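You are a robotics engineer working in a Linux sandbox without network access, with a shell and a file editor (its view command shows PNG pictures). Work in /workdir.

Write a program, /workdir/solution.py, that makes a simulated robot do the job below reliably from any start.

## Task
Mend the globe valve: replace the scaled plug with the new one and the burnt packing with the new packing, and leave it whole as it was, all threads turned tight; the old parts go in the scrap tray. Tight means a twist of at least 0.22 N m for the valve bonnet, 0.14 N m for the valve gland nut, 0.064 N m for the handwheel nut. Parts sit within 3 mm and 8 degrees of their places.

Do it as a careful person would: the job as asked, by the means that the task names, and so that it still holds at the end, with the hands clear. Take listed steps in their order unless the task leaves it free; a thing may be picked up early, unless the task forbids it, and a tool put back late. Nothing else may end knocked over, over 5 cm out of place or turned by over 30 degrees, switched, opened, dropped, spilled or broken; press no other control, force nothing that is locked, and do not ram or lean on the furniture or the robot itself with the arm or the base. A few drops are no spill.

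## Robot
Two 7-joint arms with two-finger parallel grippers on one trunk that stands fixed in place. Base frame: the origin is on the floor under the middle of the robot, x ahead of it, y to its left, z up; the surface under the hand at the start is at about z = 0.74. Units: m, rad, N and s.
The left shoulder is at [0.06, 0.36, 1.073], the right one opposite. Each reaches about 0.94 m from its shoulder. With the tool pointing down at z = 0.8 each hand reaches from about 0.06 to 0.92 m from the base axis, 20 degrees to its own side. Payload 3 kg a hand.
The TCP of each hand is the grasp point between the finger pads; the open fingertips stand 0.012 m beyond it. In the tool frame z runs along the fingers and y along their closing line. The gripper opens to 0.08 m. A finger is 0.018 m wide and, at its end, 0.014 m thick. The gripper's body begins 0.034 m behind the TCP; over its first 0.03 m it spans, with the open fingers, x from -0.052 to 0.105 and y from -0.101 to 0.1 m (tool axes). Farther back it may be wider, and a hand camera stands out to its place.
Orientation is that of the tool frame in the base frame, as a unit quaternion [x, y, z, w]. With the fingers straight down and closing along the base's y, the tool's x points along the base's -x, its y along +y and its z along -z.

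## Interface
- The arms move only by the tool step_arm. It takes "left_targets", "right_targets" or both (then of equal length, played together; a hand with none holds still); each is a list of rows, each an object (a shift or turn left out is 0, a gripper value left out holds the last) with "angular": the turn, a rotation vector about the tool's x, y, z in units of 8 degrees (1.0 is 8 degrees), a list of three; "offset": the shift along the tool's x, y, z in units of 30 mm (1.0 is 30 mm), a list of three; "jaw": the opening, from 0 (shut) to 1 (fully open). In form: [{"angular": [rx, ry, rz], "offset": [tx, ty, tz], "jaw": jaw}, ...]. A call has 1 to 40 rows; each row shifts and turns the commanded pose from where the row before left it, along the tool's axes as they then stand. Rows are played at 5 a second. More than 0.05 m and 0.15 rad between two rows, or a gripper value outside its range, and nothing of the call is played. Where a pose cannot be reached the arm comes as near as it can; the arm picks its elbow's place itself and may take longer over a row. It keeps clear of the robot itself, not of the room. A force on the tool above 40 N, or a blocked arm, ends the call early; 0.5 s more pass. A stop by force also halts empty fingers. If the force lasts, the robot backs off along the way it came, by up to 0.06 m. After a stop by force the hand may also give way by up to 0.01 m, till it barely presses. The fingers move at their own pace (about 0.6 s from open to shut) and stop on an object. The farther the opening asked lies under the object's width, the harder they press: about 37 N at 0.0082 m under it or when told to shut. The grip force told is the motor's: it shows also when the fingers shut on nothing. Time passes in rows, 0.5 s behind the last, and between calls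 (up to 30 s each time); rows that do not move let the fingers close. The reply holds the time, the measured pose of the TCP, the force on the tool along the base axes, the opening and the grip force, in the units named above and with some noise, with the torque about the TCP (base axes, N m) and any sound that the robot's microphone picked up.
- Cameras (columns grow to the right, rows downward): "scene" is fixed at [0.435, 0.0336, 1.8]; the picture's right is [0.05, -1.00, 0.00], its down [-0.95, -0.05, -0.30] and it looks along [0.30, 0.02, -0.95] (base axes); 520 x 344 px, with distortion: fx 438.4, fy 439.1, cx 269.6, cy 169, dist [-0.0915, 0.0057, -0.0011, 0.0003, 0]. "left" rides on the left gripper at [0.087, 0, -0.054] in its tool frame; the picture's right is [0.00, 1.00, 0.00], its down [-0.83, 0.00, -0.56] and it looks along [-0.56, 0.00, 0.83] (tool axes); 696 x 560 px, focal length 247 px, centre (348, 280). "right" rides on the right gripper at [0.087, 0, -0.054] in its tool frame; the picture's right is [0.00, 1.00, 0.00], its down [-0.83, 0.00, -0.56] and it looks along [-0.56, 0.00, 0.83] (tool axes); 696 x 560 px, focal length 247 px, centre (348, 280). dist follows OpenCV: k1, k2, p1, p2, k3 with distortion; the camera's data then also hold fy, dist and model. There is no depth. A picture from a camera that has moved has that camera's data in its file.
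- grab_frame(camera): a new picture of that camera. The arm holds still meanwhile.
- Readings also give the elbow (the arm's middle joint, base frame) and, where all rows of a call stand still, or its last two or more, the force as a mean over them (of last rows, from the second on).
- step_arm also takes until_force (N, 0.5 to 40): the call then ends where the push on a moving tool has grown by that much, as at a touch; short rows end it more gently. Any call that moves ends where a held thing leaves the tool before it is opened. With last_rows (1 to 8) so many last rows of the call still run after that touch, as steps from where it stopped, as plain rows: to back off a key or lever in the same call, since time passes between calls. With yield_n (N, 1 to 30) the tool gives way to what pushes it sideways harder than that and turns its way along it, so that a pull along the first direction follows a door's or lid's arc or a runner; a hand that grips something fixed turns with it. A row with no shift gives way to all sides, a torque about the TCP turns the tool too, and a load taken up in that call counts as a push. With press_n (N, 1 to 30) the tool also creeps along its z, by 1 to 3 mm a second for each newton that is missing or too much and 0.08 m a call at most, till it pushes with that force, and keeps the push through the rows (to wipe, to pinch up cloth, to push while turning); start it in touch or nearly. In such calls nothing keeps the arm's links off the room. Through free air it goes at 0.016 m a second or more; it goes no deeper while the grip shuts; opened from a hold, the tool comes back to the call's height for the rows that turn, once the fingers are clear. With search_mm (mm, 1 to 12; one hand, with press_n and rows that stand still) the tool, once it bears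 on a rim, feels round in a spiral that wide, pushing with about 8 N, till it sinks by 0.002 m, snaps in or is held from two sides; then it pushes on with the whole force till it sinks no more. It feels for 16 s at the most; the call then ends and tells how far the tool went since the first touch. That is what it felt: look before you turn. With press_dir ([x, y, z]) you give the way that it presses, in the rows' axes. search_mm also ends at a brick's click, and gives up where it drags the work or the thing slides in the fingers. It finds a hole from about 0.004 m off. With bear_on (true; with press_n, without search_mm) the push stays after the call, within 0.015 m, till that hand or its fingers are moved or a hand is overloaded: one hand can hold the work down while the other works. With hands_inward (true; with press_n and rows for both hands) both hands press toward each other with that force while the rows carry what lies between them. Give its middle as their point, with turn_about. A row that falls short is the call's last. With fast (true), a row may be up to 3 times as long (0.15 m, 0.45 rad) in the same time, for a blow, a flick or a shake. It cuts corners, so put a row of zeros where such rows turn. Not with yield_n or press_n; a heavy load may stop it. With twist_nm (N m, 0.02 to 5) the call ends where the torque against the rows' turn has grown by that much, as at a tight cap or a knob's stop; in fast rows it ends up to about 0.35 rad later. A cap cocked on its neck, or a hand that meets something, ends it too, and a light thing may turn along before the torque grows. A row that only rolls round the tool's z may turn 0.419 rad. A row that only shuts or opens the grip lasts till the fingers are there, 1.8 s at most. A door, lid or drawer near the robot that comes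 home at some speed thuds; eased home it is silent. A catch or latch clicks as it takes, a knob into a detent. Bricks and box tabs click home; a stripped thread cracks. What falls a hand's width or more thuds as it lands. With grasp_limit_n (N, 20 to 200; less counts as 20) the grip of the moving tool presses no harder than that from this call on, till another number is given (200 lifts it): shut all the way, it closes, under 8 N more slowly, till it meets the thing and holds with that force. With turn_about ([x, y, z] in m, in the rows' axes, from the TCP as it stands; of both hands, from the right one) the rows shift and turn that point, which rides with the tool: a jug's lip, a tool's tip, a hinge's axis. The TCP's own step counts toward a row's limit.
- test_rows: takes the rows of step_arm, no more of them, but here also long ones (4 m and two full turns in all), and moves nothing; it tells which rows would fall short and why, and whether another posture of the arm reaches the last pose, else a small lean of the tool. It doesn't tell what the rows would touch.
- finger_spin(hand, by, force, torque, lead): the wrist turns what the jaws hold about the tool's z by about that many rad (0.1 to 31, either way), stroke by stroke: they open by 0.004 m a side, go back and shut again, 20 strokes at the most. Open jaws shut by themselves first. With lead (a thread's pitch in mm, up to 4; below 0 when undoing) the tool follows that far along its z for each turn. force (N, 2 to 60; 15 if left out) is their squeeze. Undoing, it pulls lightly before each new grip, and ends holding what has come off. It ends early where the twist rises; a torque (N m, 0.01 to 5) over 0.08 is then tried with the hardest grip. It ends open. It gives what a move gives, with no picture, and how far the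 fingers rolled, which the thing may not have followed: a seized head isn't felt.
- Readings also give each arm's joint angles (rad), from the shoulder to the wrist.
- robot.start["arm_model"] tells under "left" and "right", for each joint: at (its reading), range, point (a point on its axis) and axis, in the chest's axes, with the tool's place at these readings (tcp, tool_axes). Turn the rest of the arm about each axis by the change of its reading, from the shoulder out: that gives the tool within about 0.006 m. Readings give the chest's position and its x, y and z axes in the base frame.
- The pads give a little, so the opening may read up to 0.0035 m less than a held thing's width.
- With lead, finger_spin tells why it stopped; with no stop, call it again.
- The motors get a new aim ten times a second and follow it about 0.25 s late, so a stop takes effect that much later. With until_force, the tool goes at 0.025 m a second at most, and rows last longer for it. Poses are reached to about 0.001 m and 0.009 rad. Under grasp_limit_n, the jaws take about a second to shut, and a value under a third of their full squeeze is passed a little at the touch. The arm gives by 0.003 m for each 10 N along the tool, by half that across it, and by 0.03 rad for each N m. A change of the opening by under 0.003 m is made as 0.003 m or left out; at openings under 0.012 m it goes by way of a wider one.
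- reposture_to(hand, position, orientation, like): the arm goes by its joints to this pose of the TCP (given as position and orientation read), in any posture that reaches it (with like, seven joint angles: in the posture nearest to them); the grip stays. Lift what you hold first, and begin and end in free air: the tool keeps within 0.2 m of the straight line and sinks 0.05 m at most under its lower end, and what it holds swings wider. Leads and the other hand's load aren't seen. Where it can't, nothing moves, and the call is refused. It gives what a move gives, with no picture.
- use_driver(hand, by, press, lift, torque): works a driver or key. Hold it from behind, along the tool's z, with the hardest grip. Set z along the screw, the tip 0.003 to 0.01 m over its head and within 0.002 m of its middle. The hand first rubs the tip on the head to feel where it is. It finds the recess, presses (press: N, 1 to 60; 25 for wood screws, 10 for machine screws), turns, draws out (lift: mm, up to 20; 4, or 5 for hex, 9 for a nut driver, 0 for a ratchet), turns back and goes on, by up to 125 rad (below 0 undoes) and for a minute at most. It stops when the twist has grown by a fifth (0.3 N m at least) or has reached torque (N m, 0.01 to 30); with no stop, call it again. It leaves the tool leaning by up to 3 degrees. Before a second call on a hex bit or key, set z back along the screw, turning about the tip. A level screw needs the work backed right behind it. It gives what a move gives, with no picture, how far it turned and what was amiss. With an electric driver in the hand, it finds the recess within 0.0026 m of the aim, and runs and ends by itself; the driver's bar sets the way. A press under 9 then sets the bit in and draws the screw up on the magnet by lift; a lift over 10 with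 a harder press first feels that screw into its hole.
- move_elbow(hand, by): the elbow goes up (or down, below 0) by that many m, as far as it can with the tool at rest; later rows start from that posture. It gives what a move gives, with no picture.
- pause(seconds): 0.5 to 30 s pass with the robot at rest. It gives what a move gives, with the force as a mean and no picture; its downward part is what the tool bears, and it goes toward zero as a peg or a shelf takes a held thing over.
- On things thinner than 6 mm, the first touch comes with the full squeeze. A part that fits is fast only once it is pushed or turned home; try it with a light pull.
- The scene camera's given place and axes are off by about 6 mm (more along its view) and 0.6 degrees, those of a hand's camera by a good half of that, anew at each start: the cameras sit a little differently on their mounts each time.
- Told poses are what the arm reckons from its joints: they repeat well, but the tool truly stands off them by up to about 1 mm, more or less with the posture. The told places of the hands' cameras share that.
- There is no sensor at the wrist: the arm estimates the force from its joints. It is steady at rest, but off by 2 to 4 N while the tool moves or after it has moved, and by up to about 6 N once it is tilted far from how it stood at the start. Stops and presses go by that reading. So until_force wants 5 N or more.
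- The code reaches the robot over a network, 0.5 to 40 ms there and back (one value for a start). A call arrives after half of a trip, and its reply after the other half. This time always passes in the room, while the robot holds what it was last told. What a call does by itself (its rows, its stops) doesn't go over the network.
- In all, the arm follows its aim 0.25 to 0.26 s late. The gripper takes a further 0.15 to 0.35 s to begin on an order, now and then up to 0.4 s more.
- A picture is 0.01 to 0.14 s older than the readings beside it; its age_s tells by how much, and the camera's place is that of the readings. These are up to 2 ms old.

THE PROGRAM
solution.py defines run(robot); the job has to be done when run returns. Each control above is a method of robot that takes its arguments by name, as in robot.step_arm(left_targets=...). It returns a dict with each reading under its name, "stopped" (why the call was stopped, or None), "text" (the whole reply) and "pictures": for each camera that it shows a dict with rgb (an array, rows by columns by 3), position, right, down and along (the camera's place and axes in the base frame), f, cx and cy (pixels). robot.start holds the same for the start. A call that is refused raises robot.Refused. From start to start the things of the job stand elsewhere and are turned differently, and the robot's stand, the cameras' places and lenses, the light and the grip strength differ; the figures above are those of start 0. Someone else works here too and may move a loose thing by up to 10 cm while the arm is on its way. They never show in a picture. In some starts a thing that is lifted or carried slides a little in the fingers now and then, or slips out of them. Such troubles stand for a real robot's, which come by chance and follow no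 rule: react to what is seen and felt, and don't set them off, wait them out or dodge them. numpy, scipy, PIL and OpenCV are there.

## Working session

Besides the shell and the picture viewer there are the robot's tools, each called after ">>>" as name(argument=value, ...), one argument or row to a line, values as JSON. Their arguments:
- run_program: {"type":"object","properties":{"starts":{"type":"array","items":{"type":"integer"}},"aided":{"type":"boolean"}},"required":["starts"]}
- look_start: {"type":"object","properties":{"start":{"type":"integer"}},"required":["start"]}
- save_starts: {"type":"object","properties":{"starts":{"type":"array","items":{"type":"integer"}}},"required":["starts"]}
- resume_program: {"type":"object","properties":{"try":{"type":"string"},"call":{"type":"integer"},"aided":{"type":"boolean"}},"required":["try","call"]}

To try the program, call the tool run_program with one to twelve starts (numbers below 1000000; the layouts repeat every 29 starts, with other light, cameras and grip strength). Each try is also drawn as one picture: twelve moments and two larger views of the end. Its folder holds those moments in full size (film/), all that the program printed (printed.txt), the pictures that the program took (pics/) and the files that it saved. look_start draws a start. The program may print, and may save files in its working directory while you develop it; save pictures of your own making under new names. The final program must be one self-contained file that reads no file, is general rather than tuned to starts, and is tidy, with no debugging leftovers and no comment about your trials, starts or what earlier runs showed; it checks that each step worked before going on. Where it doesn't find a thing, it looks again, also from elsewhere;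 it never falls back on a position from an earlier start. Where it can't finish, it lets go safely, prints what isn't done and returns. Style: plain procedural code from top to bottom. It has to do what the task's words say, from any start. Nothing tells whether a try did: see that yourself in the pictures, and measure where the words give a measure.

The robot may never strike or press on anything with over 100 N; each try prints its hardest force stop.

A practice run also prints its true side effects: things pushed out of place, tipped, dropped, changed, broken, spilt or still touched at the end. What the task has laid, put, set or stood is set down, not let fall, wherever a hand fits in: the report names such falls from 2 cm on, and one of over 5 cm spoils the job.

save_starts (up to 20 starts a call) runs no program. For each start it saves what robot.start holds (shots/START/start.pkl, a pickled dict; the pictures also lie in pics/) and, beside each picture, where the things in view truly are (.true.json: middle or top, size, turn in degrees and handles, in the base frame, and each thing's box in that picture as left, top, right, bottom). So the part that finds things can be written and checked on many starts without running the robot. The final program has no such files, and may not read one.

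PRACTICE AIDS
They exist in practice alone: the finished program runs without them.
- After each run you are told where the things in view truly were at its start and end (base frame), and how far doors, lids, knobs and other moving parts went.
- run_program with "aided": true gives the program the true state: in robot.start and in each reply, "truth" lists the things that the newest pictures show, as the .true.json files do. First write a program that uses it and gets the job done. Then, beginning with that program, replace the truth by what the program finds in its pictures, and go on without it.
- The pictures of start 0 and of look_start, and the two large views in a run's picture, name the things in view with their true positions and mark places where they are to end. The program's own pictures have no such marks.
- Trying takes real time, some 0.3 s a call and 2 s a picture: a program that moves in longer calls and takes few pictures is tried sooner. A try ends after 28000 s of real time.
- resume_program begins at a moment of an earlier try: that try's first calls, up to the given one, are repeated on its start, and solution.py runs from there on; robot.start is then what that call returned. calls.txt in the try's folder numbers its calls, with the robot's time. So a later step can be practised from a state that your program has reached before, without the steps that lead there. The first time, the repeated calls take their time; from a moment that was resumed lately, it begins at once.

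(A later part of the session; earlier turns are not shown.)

View /workdir/pics/scenes0.png

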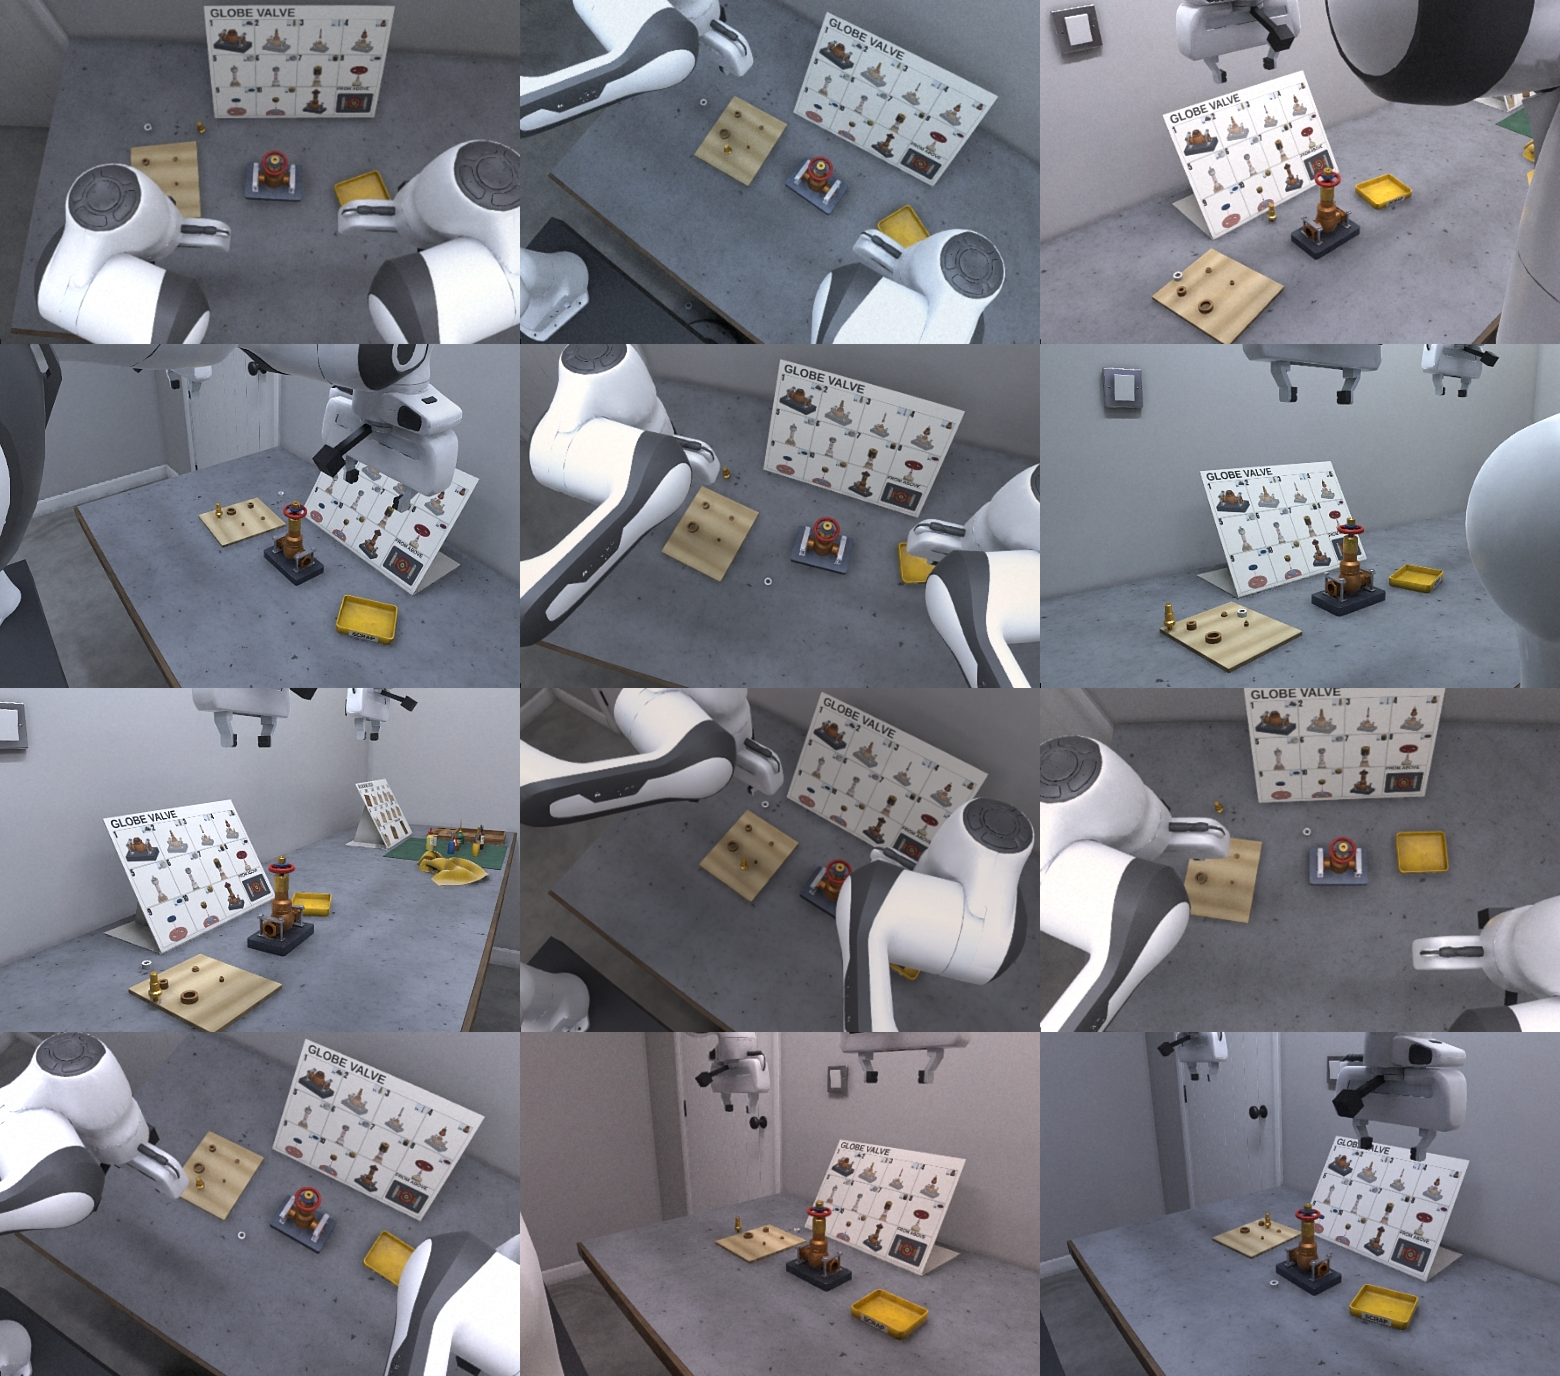

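View /workdir/pics/scenes1.png

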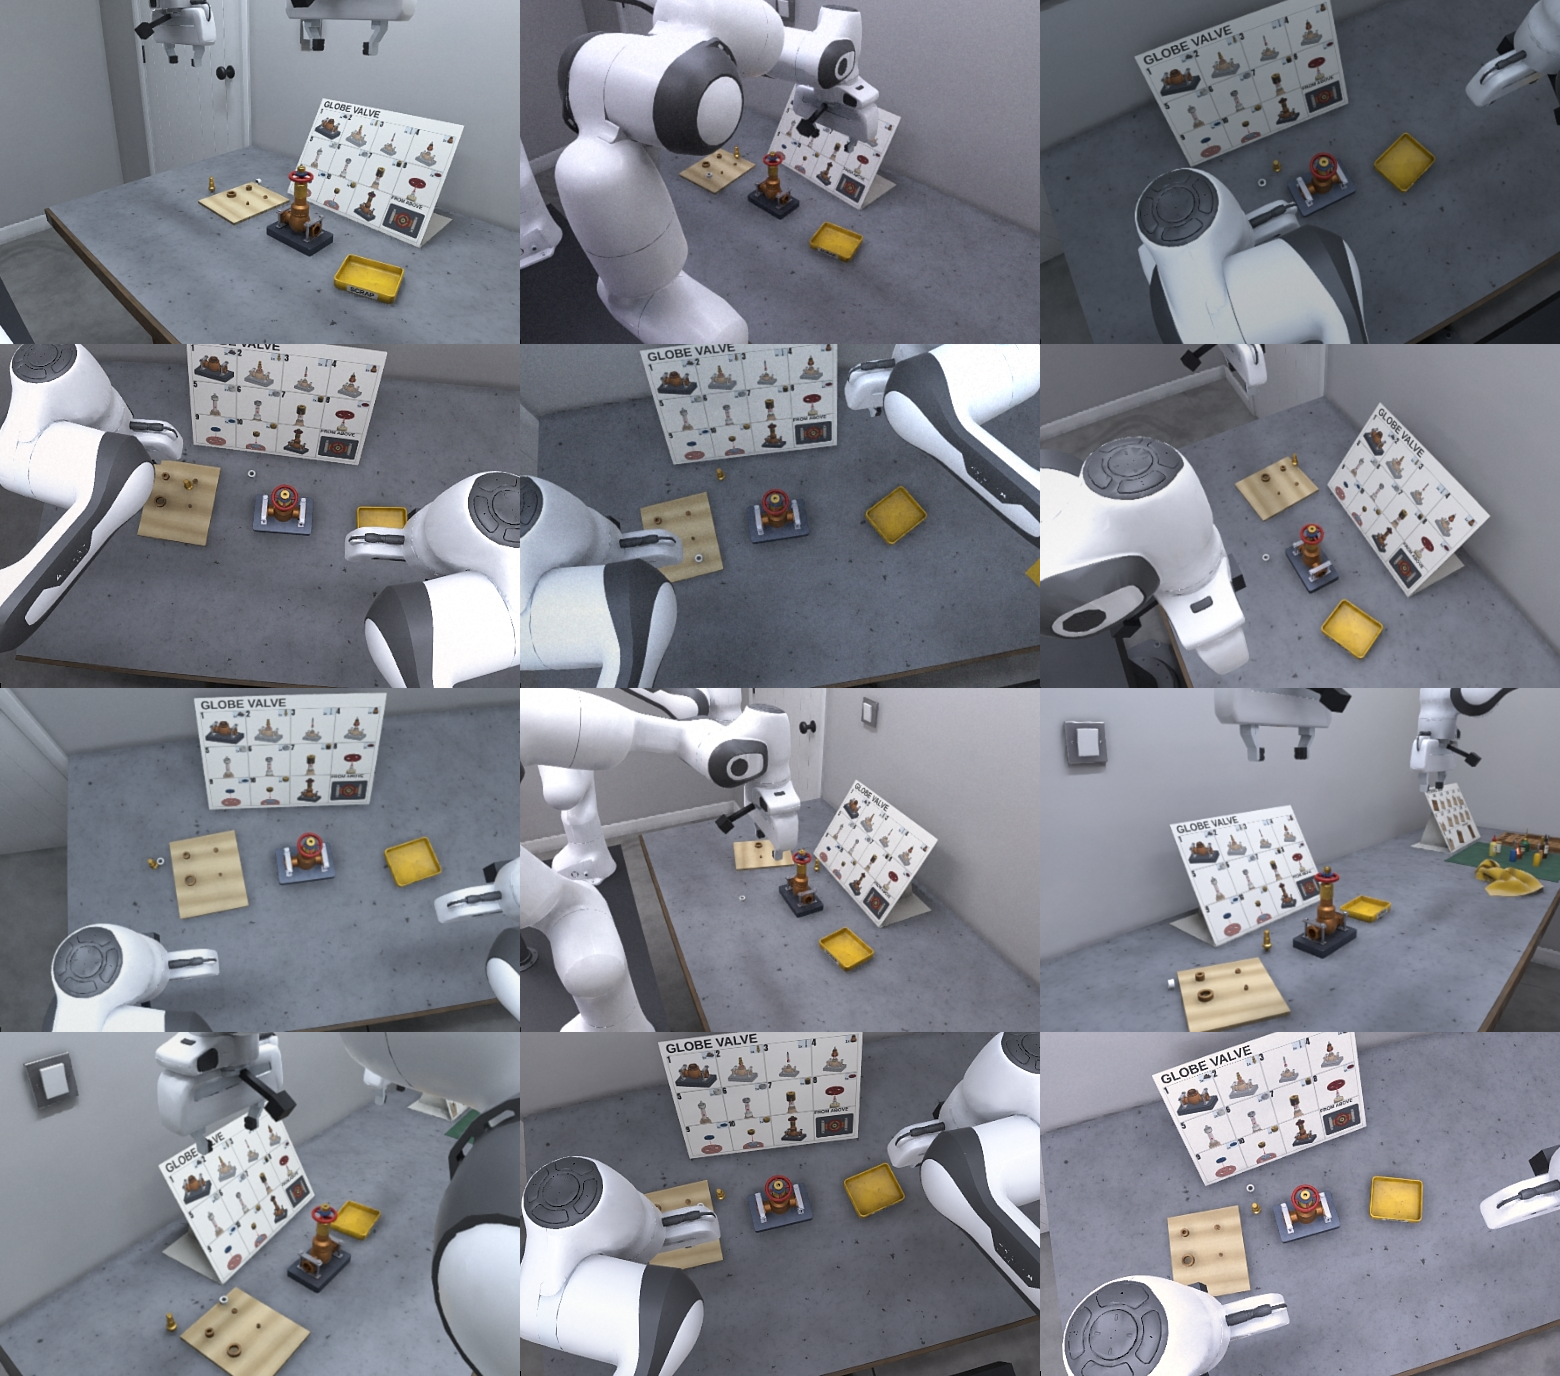

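```bash
mkdir -p /workdir/dev && cd /workdir && cat > dev/lib0.py <<'EOF'
import numpy as np, pickle, time
from scipy.spatial.transform import Rotation as Rot
from PIL import Image
np.set_printoptions(precision=4, suppress=True, linewidth=200)
S = {}
def upd(r):
    for k, v in r.items():
        if k not in ('pictures',):
            S[k] = v
    return r
def pose(h):
    return np.array(S[h+'_position']), Rot.from_quat(S[h+'_orientation']).as_matrix()
DOWN = np.diag([-1., 1., -1.])
def down(yaw=0., tilt=0.):
    return Rot.from_euler('z', yaw, degrees=True).as_matrix() @ Rot.from_euler('y', -tilt, degrees=True).as_matrix() @ DOWN
def rows_to(p0, R0, p1, R1, step=0.03, ang=0.12, jaw=None):
    rv = Rot.from_matrix(R0.T @ R1).as_rotvec()
    n = max(1, int(np.ceil(max(np.linalg.norm(p1-p0)/step, np.linalg.norm(rv)/ang))))
    rows = []
    R = R0.copy()
    for i in range(n):
        row = {'offset': list(map(float, R.T @ (p1-p0)/n/0.03)), 'angular': list(map(float, rv/n/np.radians(8)))}
        if jaw is not None: row['jaw'] = jaw
        rows.append(row)
        R = R @ Rot.from_rotvec(rv/n).as_matrix()
    return rows
def brief(tag, h):
    p, R = pose(h)
    print(f"[{S['time']:.1f}] {tag}: p={p} rv={np.degrees(Rot.from_matrix(R@DOWN.T).as_rotvec())} F={S[h+'_contact_force']} M={S[h+'_moment']} open={S[h+'_opening']} gf={S[h+'_finger_force']} stopped={S['stopped']}")
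def goto(robot, h, p1, R1=None, step=0.03, ang=0.12, jaw=None, **kw):
    p0, R0 = pose(h)
    if R1 is None: R1 = R0
    rows = rows_to(p0, R0, np.array(p1, float), R1, step, ang, jaw)
    for i in range(0, len(rows), 40):
        r = upd(robot.step_arm(**{h+'_targets': rows[i:i+40]}, **kw))
        if r['stopped']: break
    brief(f'goto {np.array(p1)}', h)
    return r
def snap(robot, cam, name):
    r = upd(robot.grab_frame(camera=cam))
    pic = r['pictures'][cam]
    Image.fromarray(pic['rgb']).save(name+'.png')
    pickle.dump(dict(pic=pic, state={k: v for k, v in r.items() if k != 'pictures'}), open(name+'.pkl', 'wb'))
    return pic
EOF
cat dev/lib0.py > solution.py && cat >> solution.py <<'EOF'
def run(robot):
    upd(robot.start)
    print(dir(robot))
    V = np.array([0.635, -0.02])
    r = goto(robot, 'right', [0.45, -0.40, 1.1], down())
    print(r['text']); print(r.keys())
    goto(robot, 'left', [0.62, 0.09, 1.1], down(0, 60))
    for i, (y, x, z) in enumerate([(0.09, 0.78, 1.0), (-0.02, 0.78, 1.0), (-0.13, 0.78, 1.0)]):
        goto(robot, 'left', [x, y, z], down(0, 75))
        snap(robot, 'left', f'poster{i}')
    goto(robot, 'left', [0.55, 0.1, 1.05], down(0, 30))
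    goto(robot, 'left', [0.55, -0.02, 0.9], down(0, 30))
    snap(robot, 'left', 'valve0')
    goto(robot, 'left', [0.585, -0.02, 0.86], down(0, 55))
    snap(robot, 'left', 'valve1')
    goto(robot, 'left', [0.585, -0.02, 0.90], down(0, 55))
    snap(robot, 'left', 'valve2')
    goto(robot, 'left', [0.585, -0.02, 0.98], down(0, 0))
    goto(robot, 'left', [0.635, -0.02, 0.95], down(0, 0))
    snap(robot, 'left', 'valve3')
    goto(robot, 'left', [0.70, -0.02, 0.95], down(0, 0))
    snap(robot, 'left', 'valve4')
    goto(robot, 'left', [0.64, 0.22, 0.95], down(0, 0))
    snap(robot, 'left', 'board0')
    goto(robot, 'left', [0.66, 0.22, 0.83], down(0, 0))
    snap(robot, 'left', 'board1')
    goto(robot, 'left', [0.58, 0.22, 0.83], down(0, 0))
    snap(robot, 'left', 'board2')
    goto(robot, 'left', [0.648, 0.367, 0.83], down(0, 0))
    goto(robot, 'left', [0.648, 0.367, 0.77], down(0, 0))
    snap(robot, 'left', 'pack0')
    goto(robot, 'left', [0.5, 0.367, 0.85], down(0, 0))
    goto(robot, 'left', [0.54, 0.22, 0.80], down(0, 35))
    snap(robot, 'left', 'plug0')
    goto(robot, 'left', [0.5, 0.22, 0.95], down(0, 0))
EOF
```

```text
(no output)
```

>>> run_program(
  starts=[1],
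  aided=true,
)

```text
start 1: the program ran to its end; ended at 39 s after 33 calls; force stops 0; side effects: none; picture: runs/003_start1/film.png
truly, at the start (base frame, m): new plug middle [0.574, 0.22, 0.774], turned 75.0 degrees; new packing middle [0.648, 0.367, 0.745], turned 31.0 degrees; red handwheel middle [0.635, -0.02, 0.9], turned -90.0 degrees; wheel washer middle [0.635, -0.02, 0.907], turned -90.0 degrees; valve bonnet middle [0.635, -0.02, 0.836], turned -90.0 degrees; valve gland nut middle [0.635, -0.02, 0.868], turned -90.0 degrees; handwheel nut middle [0.635, -0.02, 0.916], turned -90.0 degrees; globe scrap top [0.661, -0.273, 0.744], turned -114.0 degrees; scrap tray middle [0.661, -0.273, 0.751], turned -114.0 degrees; valve spares board middle [0.622, 0.217, 0.75], turned -85.0 degrees; globe valve body middle [0.635, -0.02, 0.781], turned -90.0 degrees
truly, at the end (base frame, m): new plug middle [0.574, 0.22, 0.774], turned 75.0 degrees; new packing middle [0.648, 0.367, 0.745], turned 31.0 degrees; red handwheel middle [0.635, -0.02, 0.9], turned -90.0 degrees; wheel washer middle [0.635, -0.02, 0.907], turned -90.0 degrees; valve bonnet middle [0.635, -0.02, 0.836], turned -90.0 degrees; valve gland nut middle [0.635, -0.02, 0.868], turned -90.0 degrees; handwheel nut middle [0.635, -0.02, 0.916], turned -90.0 degrees; globe scrap top [0.661, -0.273, 0.744], turned -114.0 degrees; valve spares board middle [0.622, 0.217, 0.75], turned -85.0 degrees; globe valve body middle [0.635, -0.02, 0.781], turned -90.0 degrees; scrap tray middle [0.661, -0.273, 0.751], turned -114.0 degrees
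02] rv=[  0.1233 -75.207   -0.1233] F=[0.5, -2.2, -4.1] M=[0.23, -0.35, 0.17] open=0.08 gf=0.0 stopped=None
[14.6] goto [0.55 0.1  1.05]: p=[0.5494 0.0978 1.0494] rv=[  0.     -29.9071   0.2318] F=[2.1, -2.2, -0.8] M=[0.15, 0.31, 0.1] open=0.08 gf=0.1 stopped=None
[16.5] goto [ 0.55 -0.02  0.9 ]: p=[ 0.5496 -0.0199  0.9   ] rv=[ -0.2318 -30.0178  -0.1159] F=[1.7, -0.5, -1.7] M=[0.08, 0.05, 0.08] open=0.08 gf=0.0 stopped=None
[18.0] goto [ 0.585 -0.02   0.86 ]: p=[ 0.5855 -0.0205  0.8606] rv=[  0.     -54.7699  -0.1191] F=[0.6, -1.6, -3.3] M=[0.06, -0.26, 0.2] open=0.08 gf=0.1 stopped=None
[19.2] goto [ 0.585 -0.02   0.9  ]: p=[ 0.5848 -0.0198  0.8997] rv=[  0.1192 -55.1806  -0.2384] F=[-0.9, -0.4, -4.5] M=[0.08, -0.57, 0.12] open=0.08 gf=0.0 stopped=None
[21.9] goto [ 0.585 -0.02   0.98 ]: p=[ 0.5843 -0.0193  0.9803] rv=[-0.4584  0.1146  0.1146] F=[0.7, 1.1, -1.0] M=[-0.04, 0.17, -0.01] open=0.08 gf=0.1 stopped=None
[22.8] goto [ 0.635 -0.02   0.95 ]: p=[ 0.635  -0.0202  0.9497] rv=[0.3438 0.     0.1146] F=[1.6, -0.6, -0.9] M=[0.0, 0.16, -0.08] open=0.08 gf=0.0 stopped=None
[24.1] goto [ 0.7  -0.02  0.95]: p=[ 0.7003 -0.0198  0.9501] rv=[0.2292 0.1146 0.1146] F=[-0.9, -0.6, -1.1] M=[0.01, -0.1, 0.0] open=0.08 gf=0.0 stopped=None
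[26.7] goto [0.64 0.22 0.95]: p=[0.6398 0.2199 0.9488] rv=[-0.2292 -0.4584 -0.2292] F=[1.3, -0.7, -0.9] M=[-0.04, 0.16, -0.04] open=0.08 gf=0.2 stopped=None
[28.4] goto [0.66 0.22 0.83]: p=[0.6603 0.2204 0.8293] rv=[0.     0.3438 0.3438] F=[1.1, 0.0, -0.1] M=[0.01, 0.16, 0.05] open=0.08 gf=0.0 stopped=None
[29.8] goto [0.58 0.22 0.83]: p=[0.5792 0.2199 0.8306] rv=[ 0.     -0.2292 -0.2292] F=[2.9, -0.6, -0.2] M=[0.01, 0.29, -0.07] open=0.08 gf=0.1 stopped=None
[31.7] goto [0.648 0.367 0.83 ]: p=[0.6479 0.3671 0.8292] rv=[-0.2292  0.2292  0.1146] F=[0.0, -2.4, -0.1] M=[0.24, 0.04, 0.06] open=0.08 gf=0.1 stopped=None
[33.4] goto [0.648 0.367 0.77 ]: p=[0.6486 0.3681 0.7706] rv=[ 0.2292 -0.2292  0.1146] F=[0.4, -0.6, -1.6] M=[0.11, 0.07, 0.03] open=0.08 gf=0.0 stopped=None
[35.3] goto [0.5   0.367 0.85 ]: p=[0.4997 0.3674 0.85  ] rv=[-0.2292  0.1146 -0.3438] F=[1.1, 0.1, -1.4] M=[-0.05, 0.18, -0.02] open=0.08 gf=0.1 stopped=None
[37.0] goto [0.54 0.22 0.8 ]: p=[0.5405 0.22   0.8002] rv=[  0.3494 -35.0568   0.    ] F=[1.6, -1.8, 0.0] M=[0.18, 0.28, 0.31] open=0.08 gf=0.1 stopped=None
[39.0] goto [0.5  0.22 0.95]: p=[0.5006 0.2207 0.9503] rv=[-0.3438 -0.2292  0.1146] F=[1.5, 0.0, -0.8] M=[0.04, 0.24, -0.21] open=0.08 gf=0.0 stopped=None
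```

```bash
cd /workdir && ls runs runs/003_start1 runs/003_start1/* && head -40 runs/003_start1/printed.txt && cat runs/003_start1/calls.txt | head -8
```

```text
runs/003_start1/board0.pkl
runs/003_start1/board0.png
runs/003_start1/board1.pkl
runs/003_start1/board1.png
runs/003_start1/board2.pkl
runs/003_start1/board2.png
runs/003_start1/calls.txt
runs/003_start1/film.png
runs/003_start1/pack0.pkl
runs/003_start1/pack0.png
runs/003_start1/plug0.pkl
runs/003_start1/plug0.png
runs/003_start1/poster0.pkl
runs/003_start1/poster0.png
runs/003_start1/poster1.pkl
runs/003_start1/poster1.png
runs/003_start1/poster2.pkl
runs/003_start1/poster2.png
runs/003_start1/printed.txt
runs/003_start1/solution.py
runs/003_start1/valve0.pkl
runs/003_start1/valve0.png
runs/003_start1/valve1.pkl
runs/003_start1/valve1.png
runs/003_start1/valve2.pkl
runs/003_start1/valve2.png
runs/003_start1/valve3.pkl
runs/003_start1/valve3.png
runs/003_start1/valve4.pkl
runs/003_start1/valve4.png

runs:
003_start1

runs/003_start1:
board0.pkl
board0.png
board1.pkl
board1.png
board2.pkl
board2.png
calls.txt
film
film.png
pack0.pkl
pack0.png
pics
plug0.pkl
plug0.png
poster0.pkl
poster0.png
poster1.pkl
poster1.png
poster2.pkl
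poster2.png
printed.txt
solution.py
valve0.pkl
valve0.png
valve1.pkl
valve1.png
valve2.pkl
valve2.png
valve3.pkl
valve3.png
valve4.pkl
valve4.png

runs/003_start1/film:
00_0s.png
01_7s.png
02_7s.png
03_15s.png
04_15s.png
05_22s.png
06_22s.png
07_28s.png
08_28s.png
09_35s.png
10_35s.png
11_39s.png

runs/003_start1/pics:
000_left.json
000_left.png
000_right.json
000_right.png
000_scene.json
000_scene.png
005_left.json
005_left.png
007_left.json
007_left.png
009_left.json
009_left.png
013_left.json
013_left.png
015_left.json
015_left.png
017_left.json
017_left.png
021_left.json
021_left.png
023_left.json
023_left.png
025_left.json
025_left.png
028_left.json
028_left.png
030_left.json
030_left.png
033_left.json
033_left.png
037_left.json
037_left.png
['Refused', '__class__', '__delattr__', '__dict__', '__dir__', '__doc__', '__eq__', '__firstlineno__', '__format__', '__ge__', '__getattr__', '__getattribute__', '__getstate__', '__gt__', '__hash__', '__init__', '__init_subclass__', '__le__', '__lt__', '__module__', '__ne__', '__new__', '__reduce__', '__reduce_ex__', '__repr__', '__setattr__', '__sizeof__', '__static_attributes__', '__str__', '__subclasshook__', '__weakref__', '_answer', '_n', 'start']
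[2.3] goto [ 0.45 -0.4   1.1 ]: p=[ 0.4502 -0.3998  1.1003] rv=[0.     0.     0.1146] F=[-0.5, 0.0, 0.1] M=[-0.06, -0.29, -0.17] open=0.08 gf=0.0 stopped=None
time: 2.3
left_position: [0.6083, 0.2273, 1.1816]
left_orientation: [-0.001, 1.0, 0.0, -0.001]
left_contact_force: [0.2, 0.6, -0.3]
left_moment: [-0.02, 0.04, -0.03]
left_opening: 0.08
left_finger_force: 0.1
left_joint angles: [0.119, 0.003, 0.12, 1.778, 0.0, 1.36, 0.239]
left_elbow: [0.141, 0.34, 1.3891]
right_position: [0.4502, -0.3998, 1.1003]
right_orientation: [-0.001, 1.0, 0.0, 0.0]
right_contact_force: [-0.5, 0.0, 0.1]
right_moment: [-0.06, -0.29, -0.17]
right_opening: 0.08
right_finger_force: 0.0
right_joint angles: [-0.014, -0.504, -0.079, 2.496, -0.042, 1.148, -0.066]
right_elbow: [-0.0209, -0.365, 1.3889]
right joints allow a turn about the tool's z of: [3.142, -4.538]
chest position: [-0.0001, -0.0, 1.073]
chest axes: [[1.0, 0.0, 0.0], [0.0, 1.0, 0.0], [0.0, 0.0, 1.0]]
dict_keys(['stopped', 'text', 'time', 'left_position', 'left_orientation', 'left_contact_force', 'left_moment', 'left_opening', 'left_finger_force', 'left_joint angles', 'left_elbow', 'right_position', 'right_orientation', 'right_contact_force', 'right_moment', 'right_opening', 'right_finger_force', 'right_joint angles', 'right_elbow', "right joints allow a turn about the tool's z of", 'chest position', 'chest axes', 'truth', 'pictures'])
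[4.6] goto [0.62 0.09 1.1 ]: p=[0.6202 0.0897 1.1002] rv=[ -0.2401 -59.902    0.2401] F=[-0.1, 1.7, -1.3] M=[-0.04, -0.4, -0.02] open=0.08 gf=0.0 stopped=None
[7.0] goto [0.78 0.09 1.  ]: p=[0.7808 0.0903 1.0006] rv=[  0.2466 -75.2065  -0.4932] F=[-0.2, -1.5, -2.1] M=[0.21, -0.24, 0.06] open=0.08 gf=0.0 stopped=None
[8.6] goto [ 0.78 -0.02  1.  ]: p=[ 0.7794 -0.0197  0.9999] rv=[ -0.1232 -74.8856   0.1232] F=[-0.4, -1.5, -2.2] M=[0.16, -0.25, 0.02] open=0.08 gf=0.1 stopped=None
[10.9] goto [ 0.78 -0.13  1.  ]: p=[ 0.7806 -0.1291  1.0002] rv=[  0.1233 -75.207   -0.1233] F=[0.5, -2.2, -4.1] M=[0.23, -0.35, 0.17] open=0.08 gf=0.0 stopped=None
[14.6] goto [0.55 0.1  1.05]: p=[0.5494 0.0978 1.0494] rv=[  0.     -29.9071   0.2318] F=[2.1, -2.2, -0.8] M=[0.15, 0.31, 0.1] open=0.08 gf=0.1 stopped=None
[16.5] goto [ 0.55 -0.02  0.9 ]: p=[ 0.5496 -0.0199  0.9   ] rv=[ -0.2318 -30.0178  -0.1159] F=[1.7, -0.5, -1.7] M=[0.08, 0.05, 0.08] open=0.08 gf=0.0 stopped=None
[18.0] goto [ 0.585 -0.02   0.86 ]: p=[ 0.5855 -0.0205  0.8606] rv=[  0.     -54.7699  -0.1191] F=[0.6, -1.6, -3.3] M=[0.06, -0.26, 0.2] open=0.08 gf=0.1 stopped=None
[19.2] goto [ 0.585 -0.02   0.9  ]: p=[ 0.5848 -0.0198  0.8997] rv=[  0.1192 -55.1806  -0.2384] F=[-0.9, -0.4, -4.5] M=[0.08, -0.57, 0.12] open=0.08 gf=0.0 stopped=None
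[21.9] goto [ 0.585 -0.02   0.98 ]: p=[ 0.5843 -0.0193  0.9803] rv=[-0.4584  0.1146  0.1146] F=[0.7, 1.1, -1.0] M=[-0.04, 0.17, -0.01] open=0.08 gf=0.1 stopped=None
[22.8] goto [ 0.635 -0.02   0.95 ]: p=[ 0.635  -0.0202  0.9497] rv=[0.3438 0.     0.1146] F=[1.6, -0.6, -0.9] M=[0.0, 0.16, -0.08] open=0.08 gf=0.0 stopped=None
[24.1] goto [ 0.7  -0.02  0.95]: p=[ 0.7003 -0.0198  0.9501] rv=[0.2292 0.1146 0.1146] F=[-0.9, -0.6, -1.1] M=[0.01, -0.1, 0.0] open=0.08 gf=0.0 stopped=None
[26.7] goto [0.64 0.22 0.95]: p=[0.6398 0.2199 0.9488] rv=[-0.2292 -0.4584 -0.2292] F=[1.3, -0.7, -0.9] M=[-0.04, 0.16, -0.04] open=0.08 gf=0.2 stopped=None
[28.4] goto [0.66 0.22 0.83]: p=[0.6603 0.2204 0.8293] rv=[0.     0.3438 0.3438] F=[1.1, 0.0, -0.1] M=[0.01, 0.16, 0.05] open=0.08 gf=0.0 stopped=None
[29.8] goto [0.58 0.22 0.83]: p=[0.5792 0.2199 0.8306] rv=[ 0.     -0.2292 -0.2292] F=[2.9, -0.6, -0.2] M=[0.01, 0.29, -0.07] open=0.08 gf=0.1 stopped=None
[31.7] goto [0.648 0.367 0.83 ]: p=[0.6479 0.3671 0.8292] rv=[-0.2292  0.2292  0.1146] F=[0.0, -2.4, -0.1] M=[0.24, 0.04, 0.06] open=0.08 gf=0.1 stopped=None
[33.4] goto [0.648 0.367 0.77 ]: p=[0.6486 0.3681 0.7706] rv=[ 0.2292 -0.2292  0.1146] F=[0.4, -0.6, -1.6] M=[0.11, 0.07, 0.03] open=0.08 gf=0.0 stopped=None
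[35.3] goto [0.5   0.367 0.85 ]: p=[0.4997 0.3674 0.85  ] rv=[-0.2292  0.1146 -0.3438] F=[1.1, 0.1, -1.4] M=[-0.05, 0.18, -0.02] open=0.08 gf=0.1 stopped=None
1 2.3 s step_arm
2 4.6 s step_arm
3 7.0 s step_arm
4 7.0 s grab_frame
5 8.6 s step_arm
6 8.6 s grab_frame
7 10.9 s step_arm
8 10.9 s grab_frame
```

View /workdir/runs/003_start1/film.png

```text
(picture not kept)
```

```bash
cd /workdir && python3 -c "
from PIL import Image
d='runs/003_start1/'
for i in range(3):
    im=Image.open(d+f'poster{i}.png').rotate(180).resize((1392,1120),Image.LANCZOS); im.save(f'pics/poster{i}.png')
W=Image.new('RGB',(696*3,560*2))
for i,n in enumerate(['valve0','valve1','valve2','valve3','valve4','plug0']):
    W.paste(Image.open(d+n+'.png').rotate(180),(696*(i%3),560*(i//3)))
W.save('pics/valve.png')
W=Image.new('RGB',(696*2,560*2))
for i,n in enumerate(['board0','board1','board2','pack0']):
    W.paste(Image.open(d+n+'.png').rotate(180),(696*(i%2),560*(i//2)))
W.save('pics/board.png')
"
```

```text
(no output)
```

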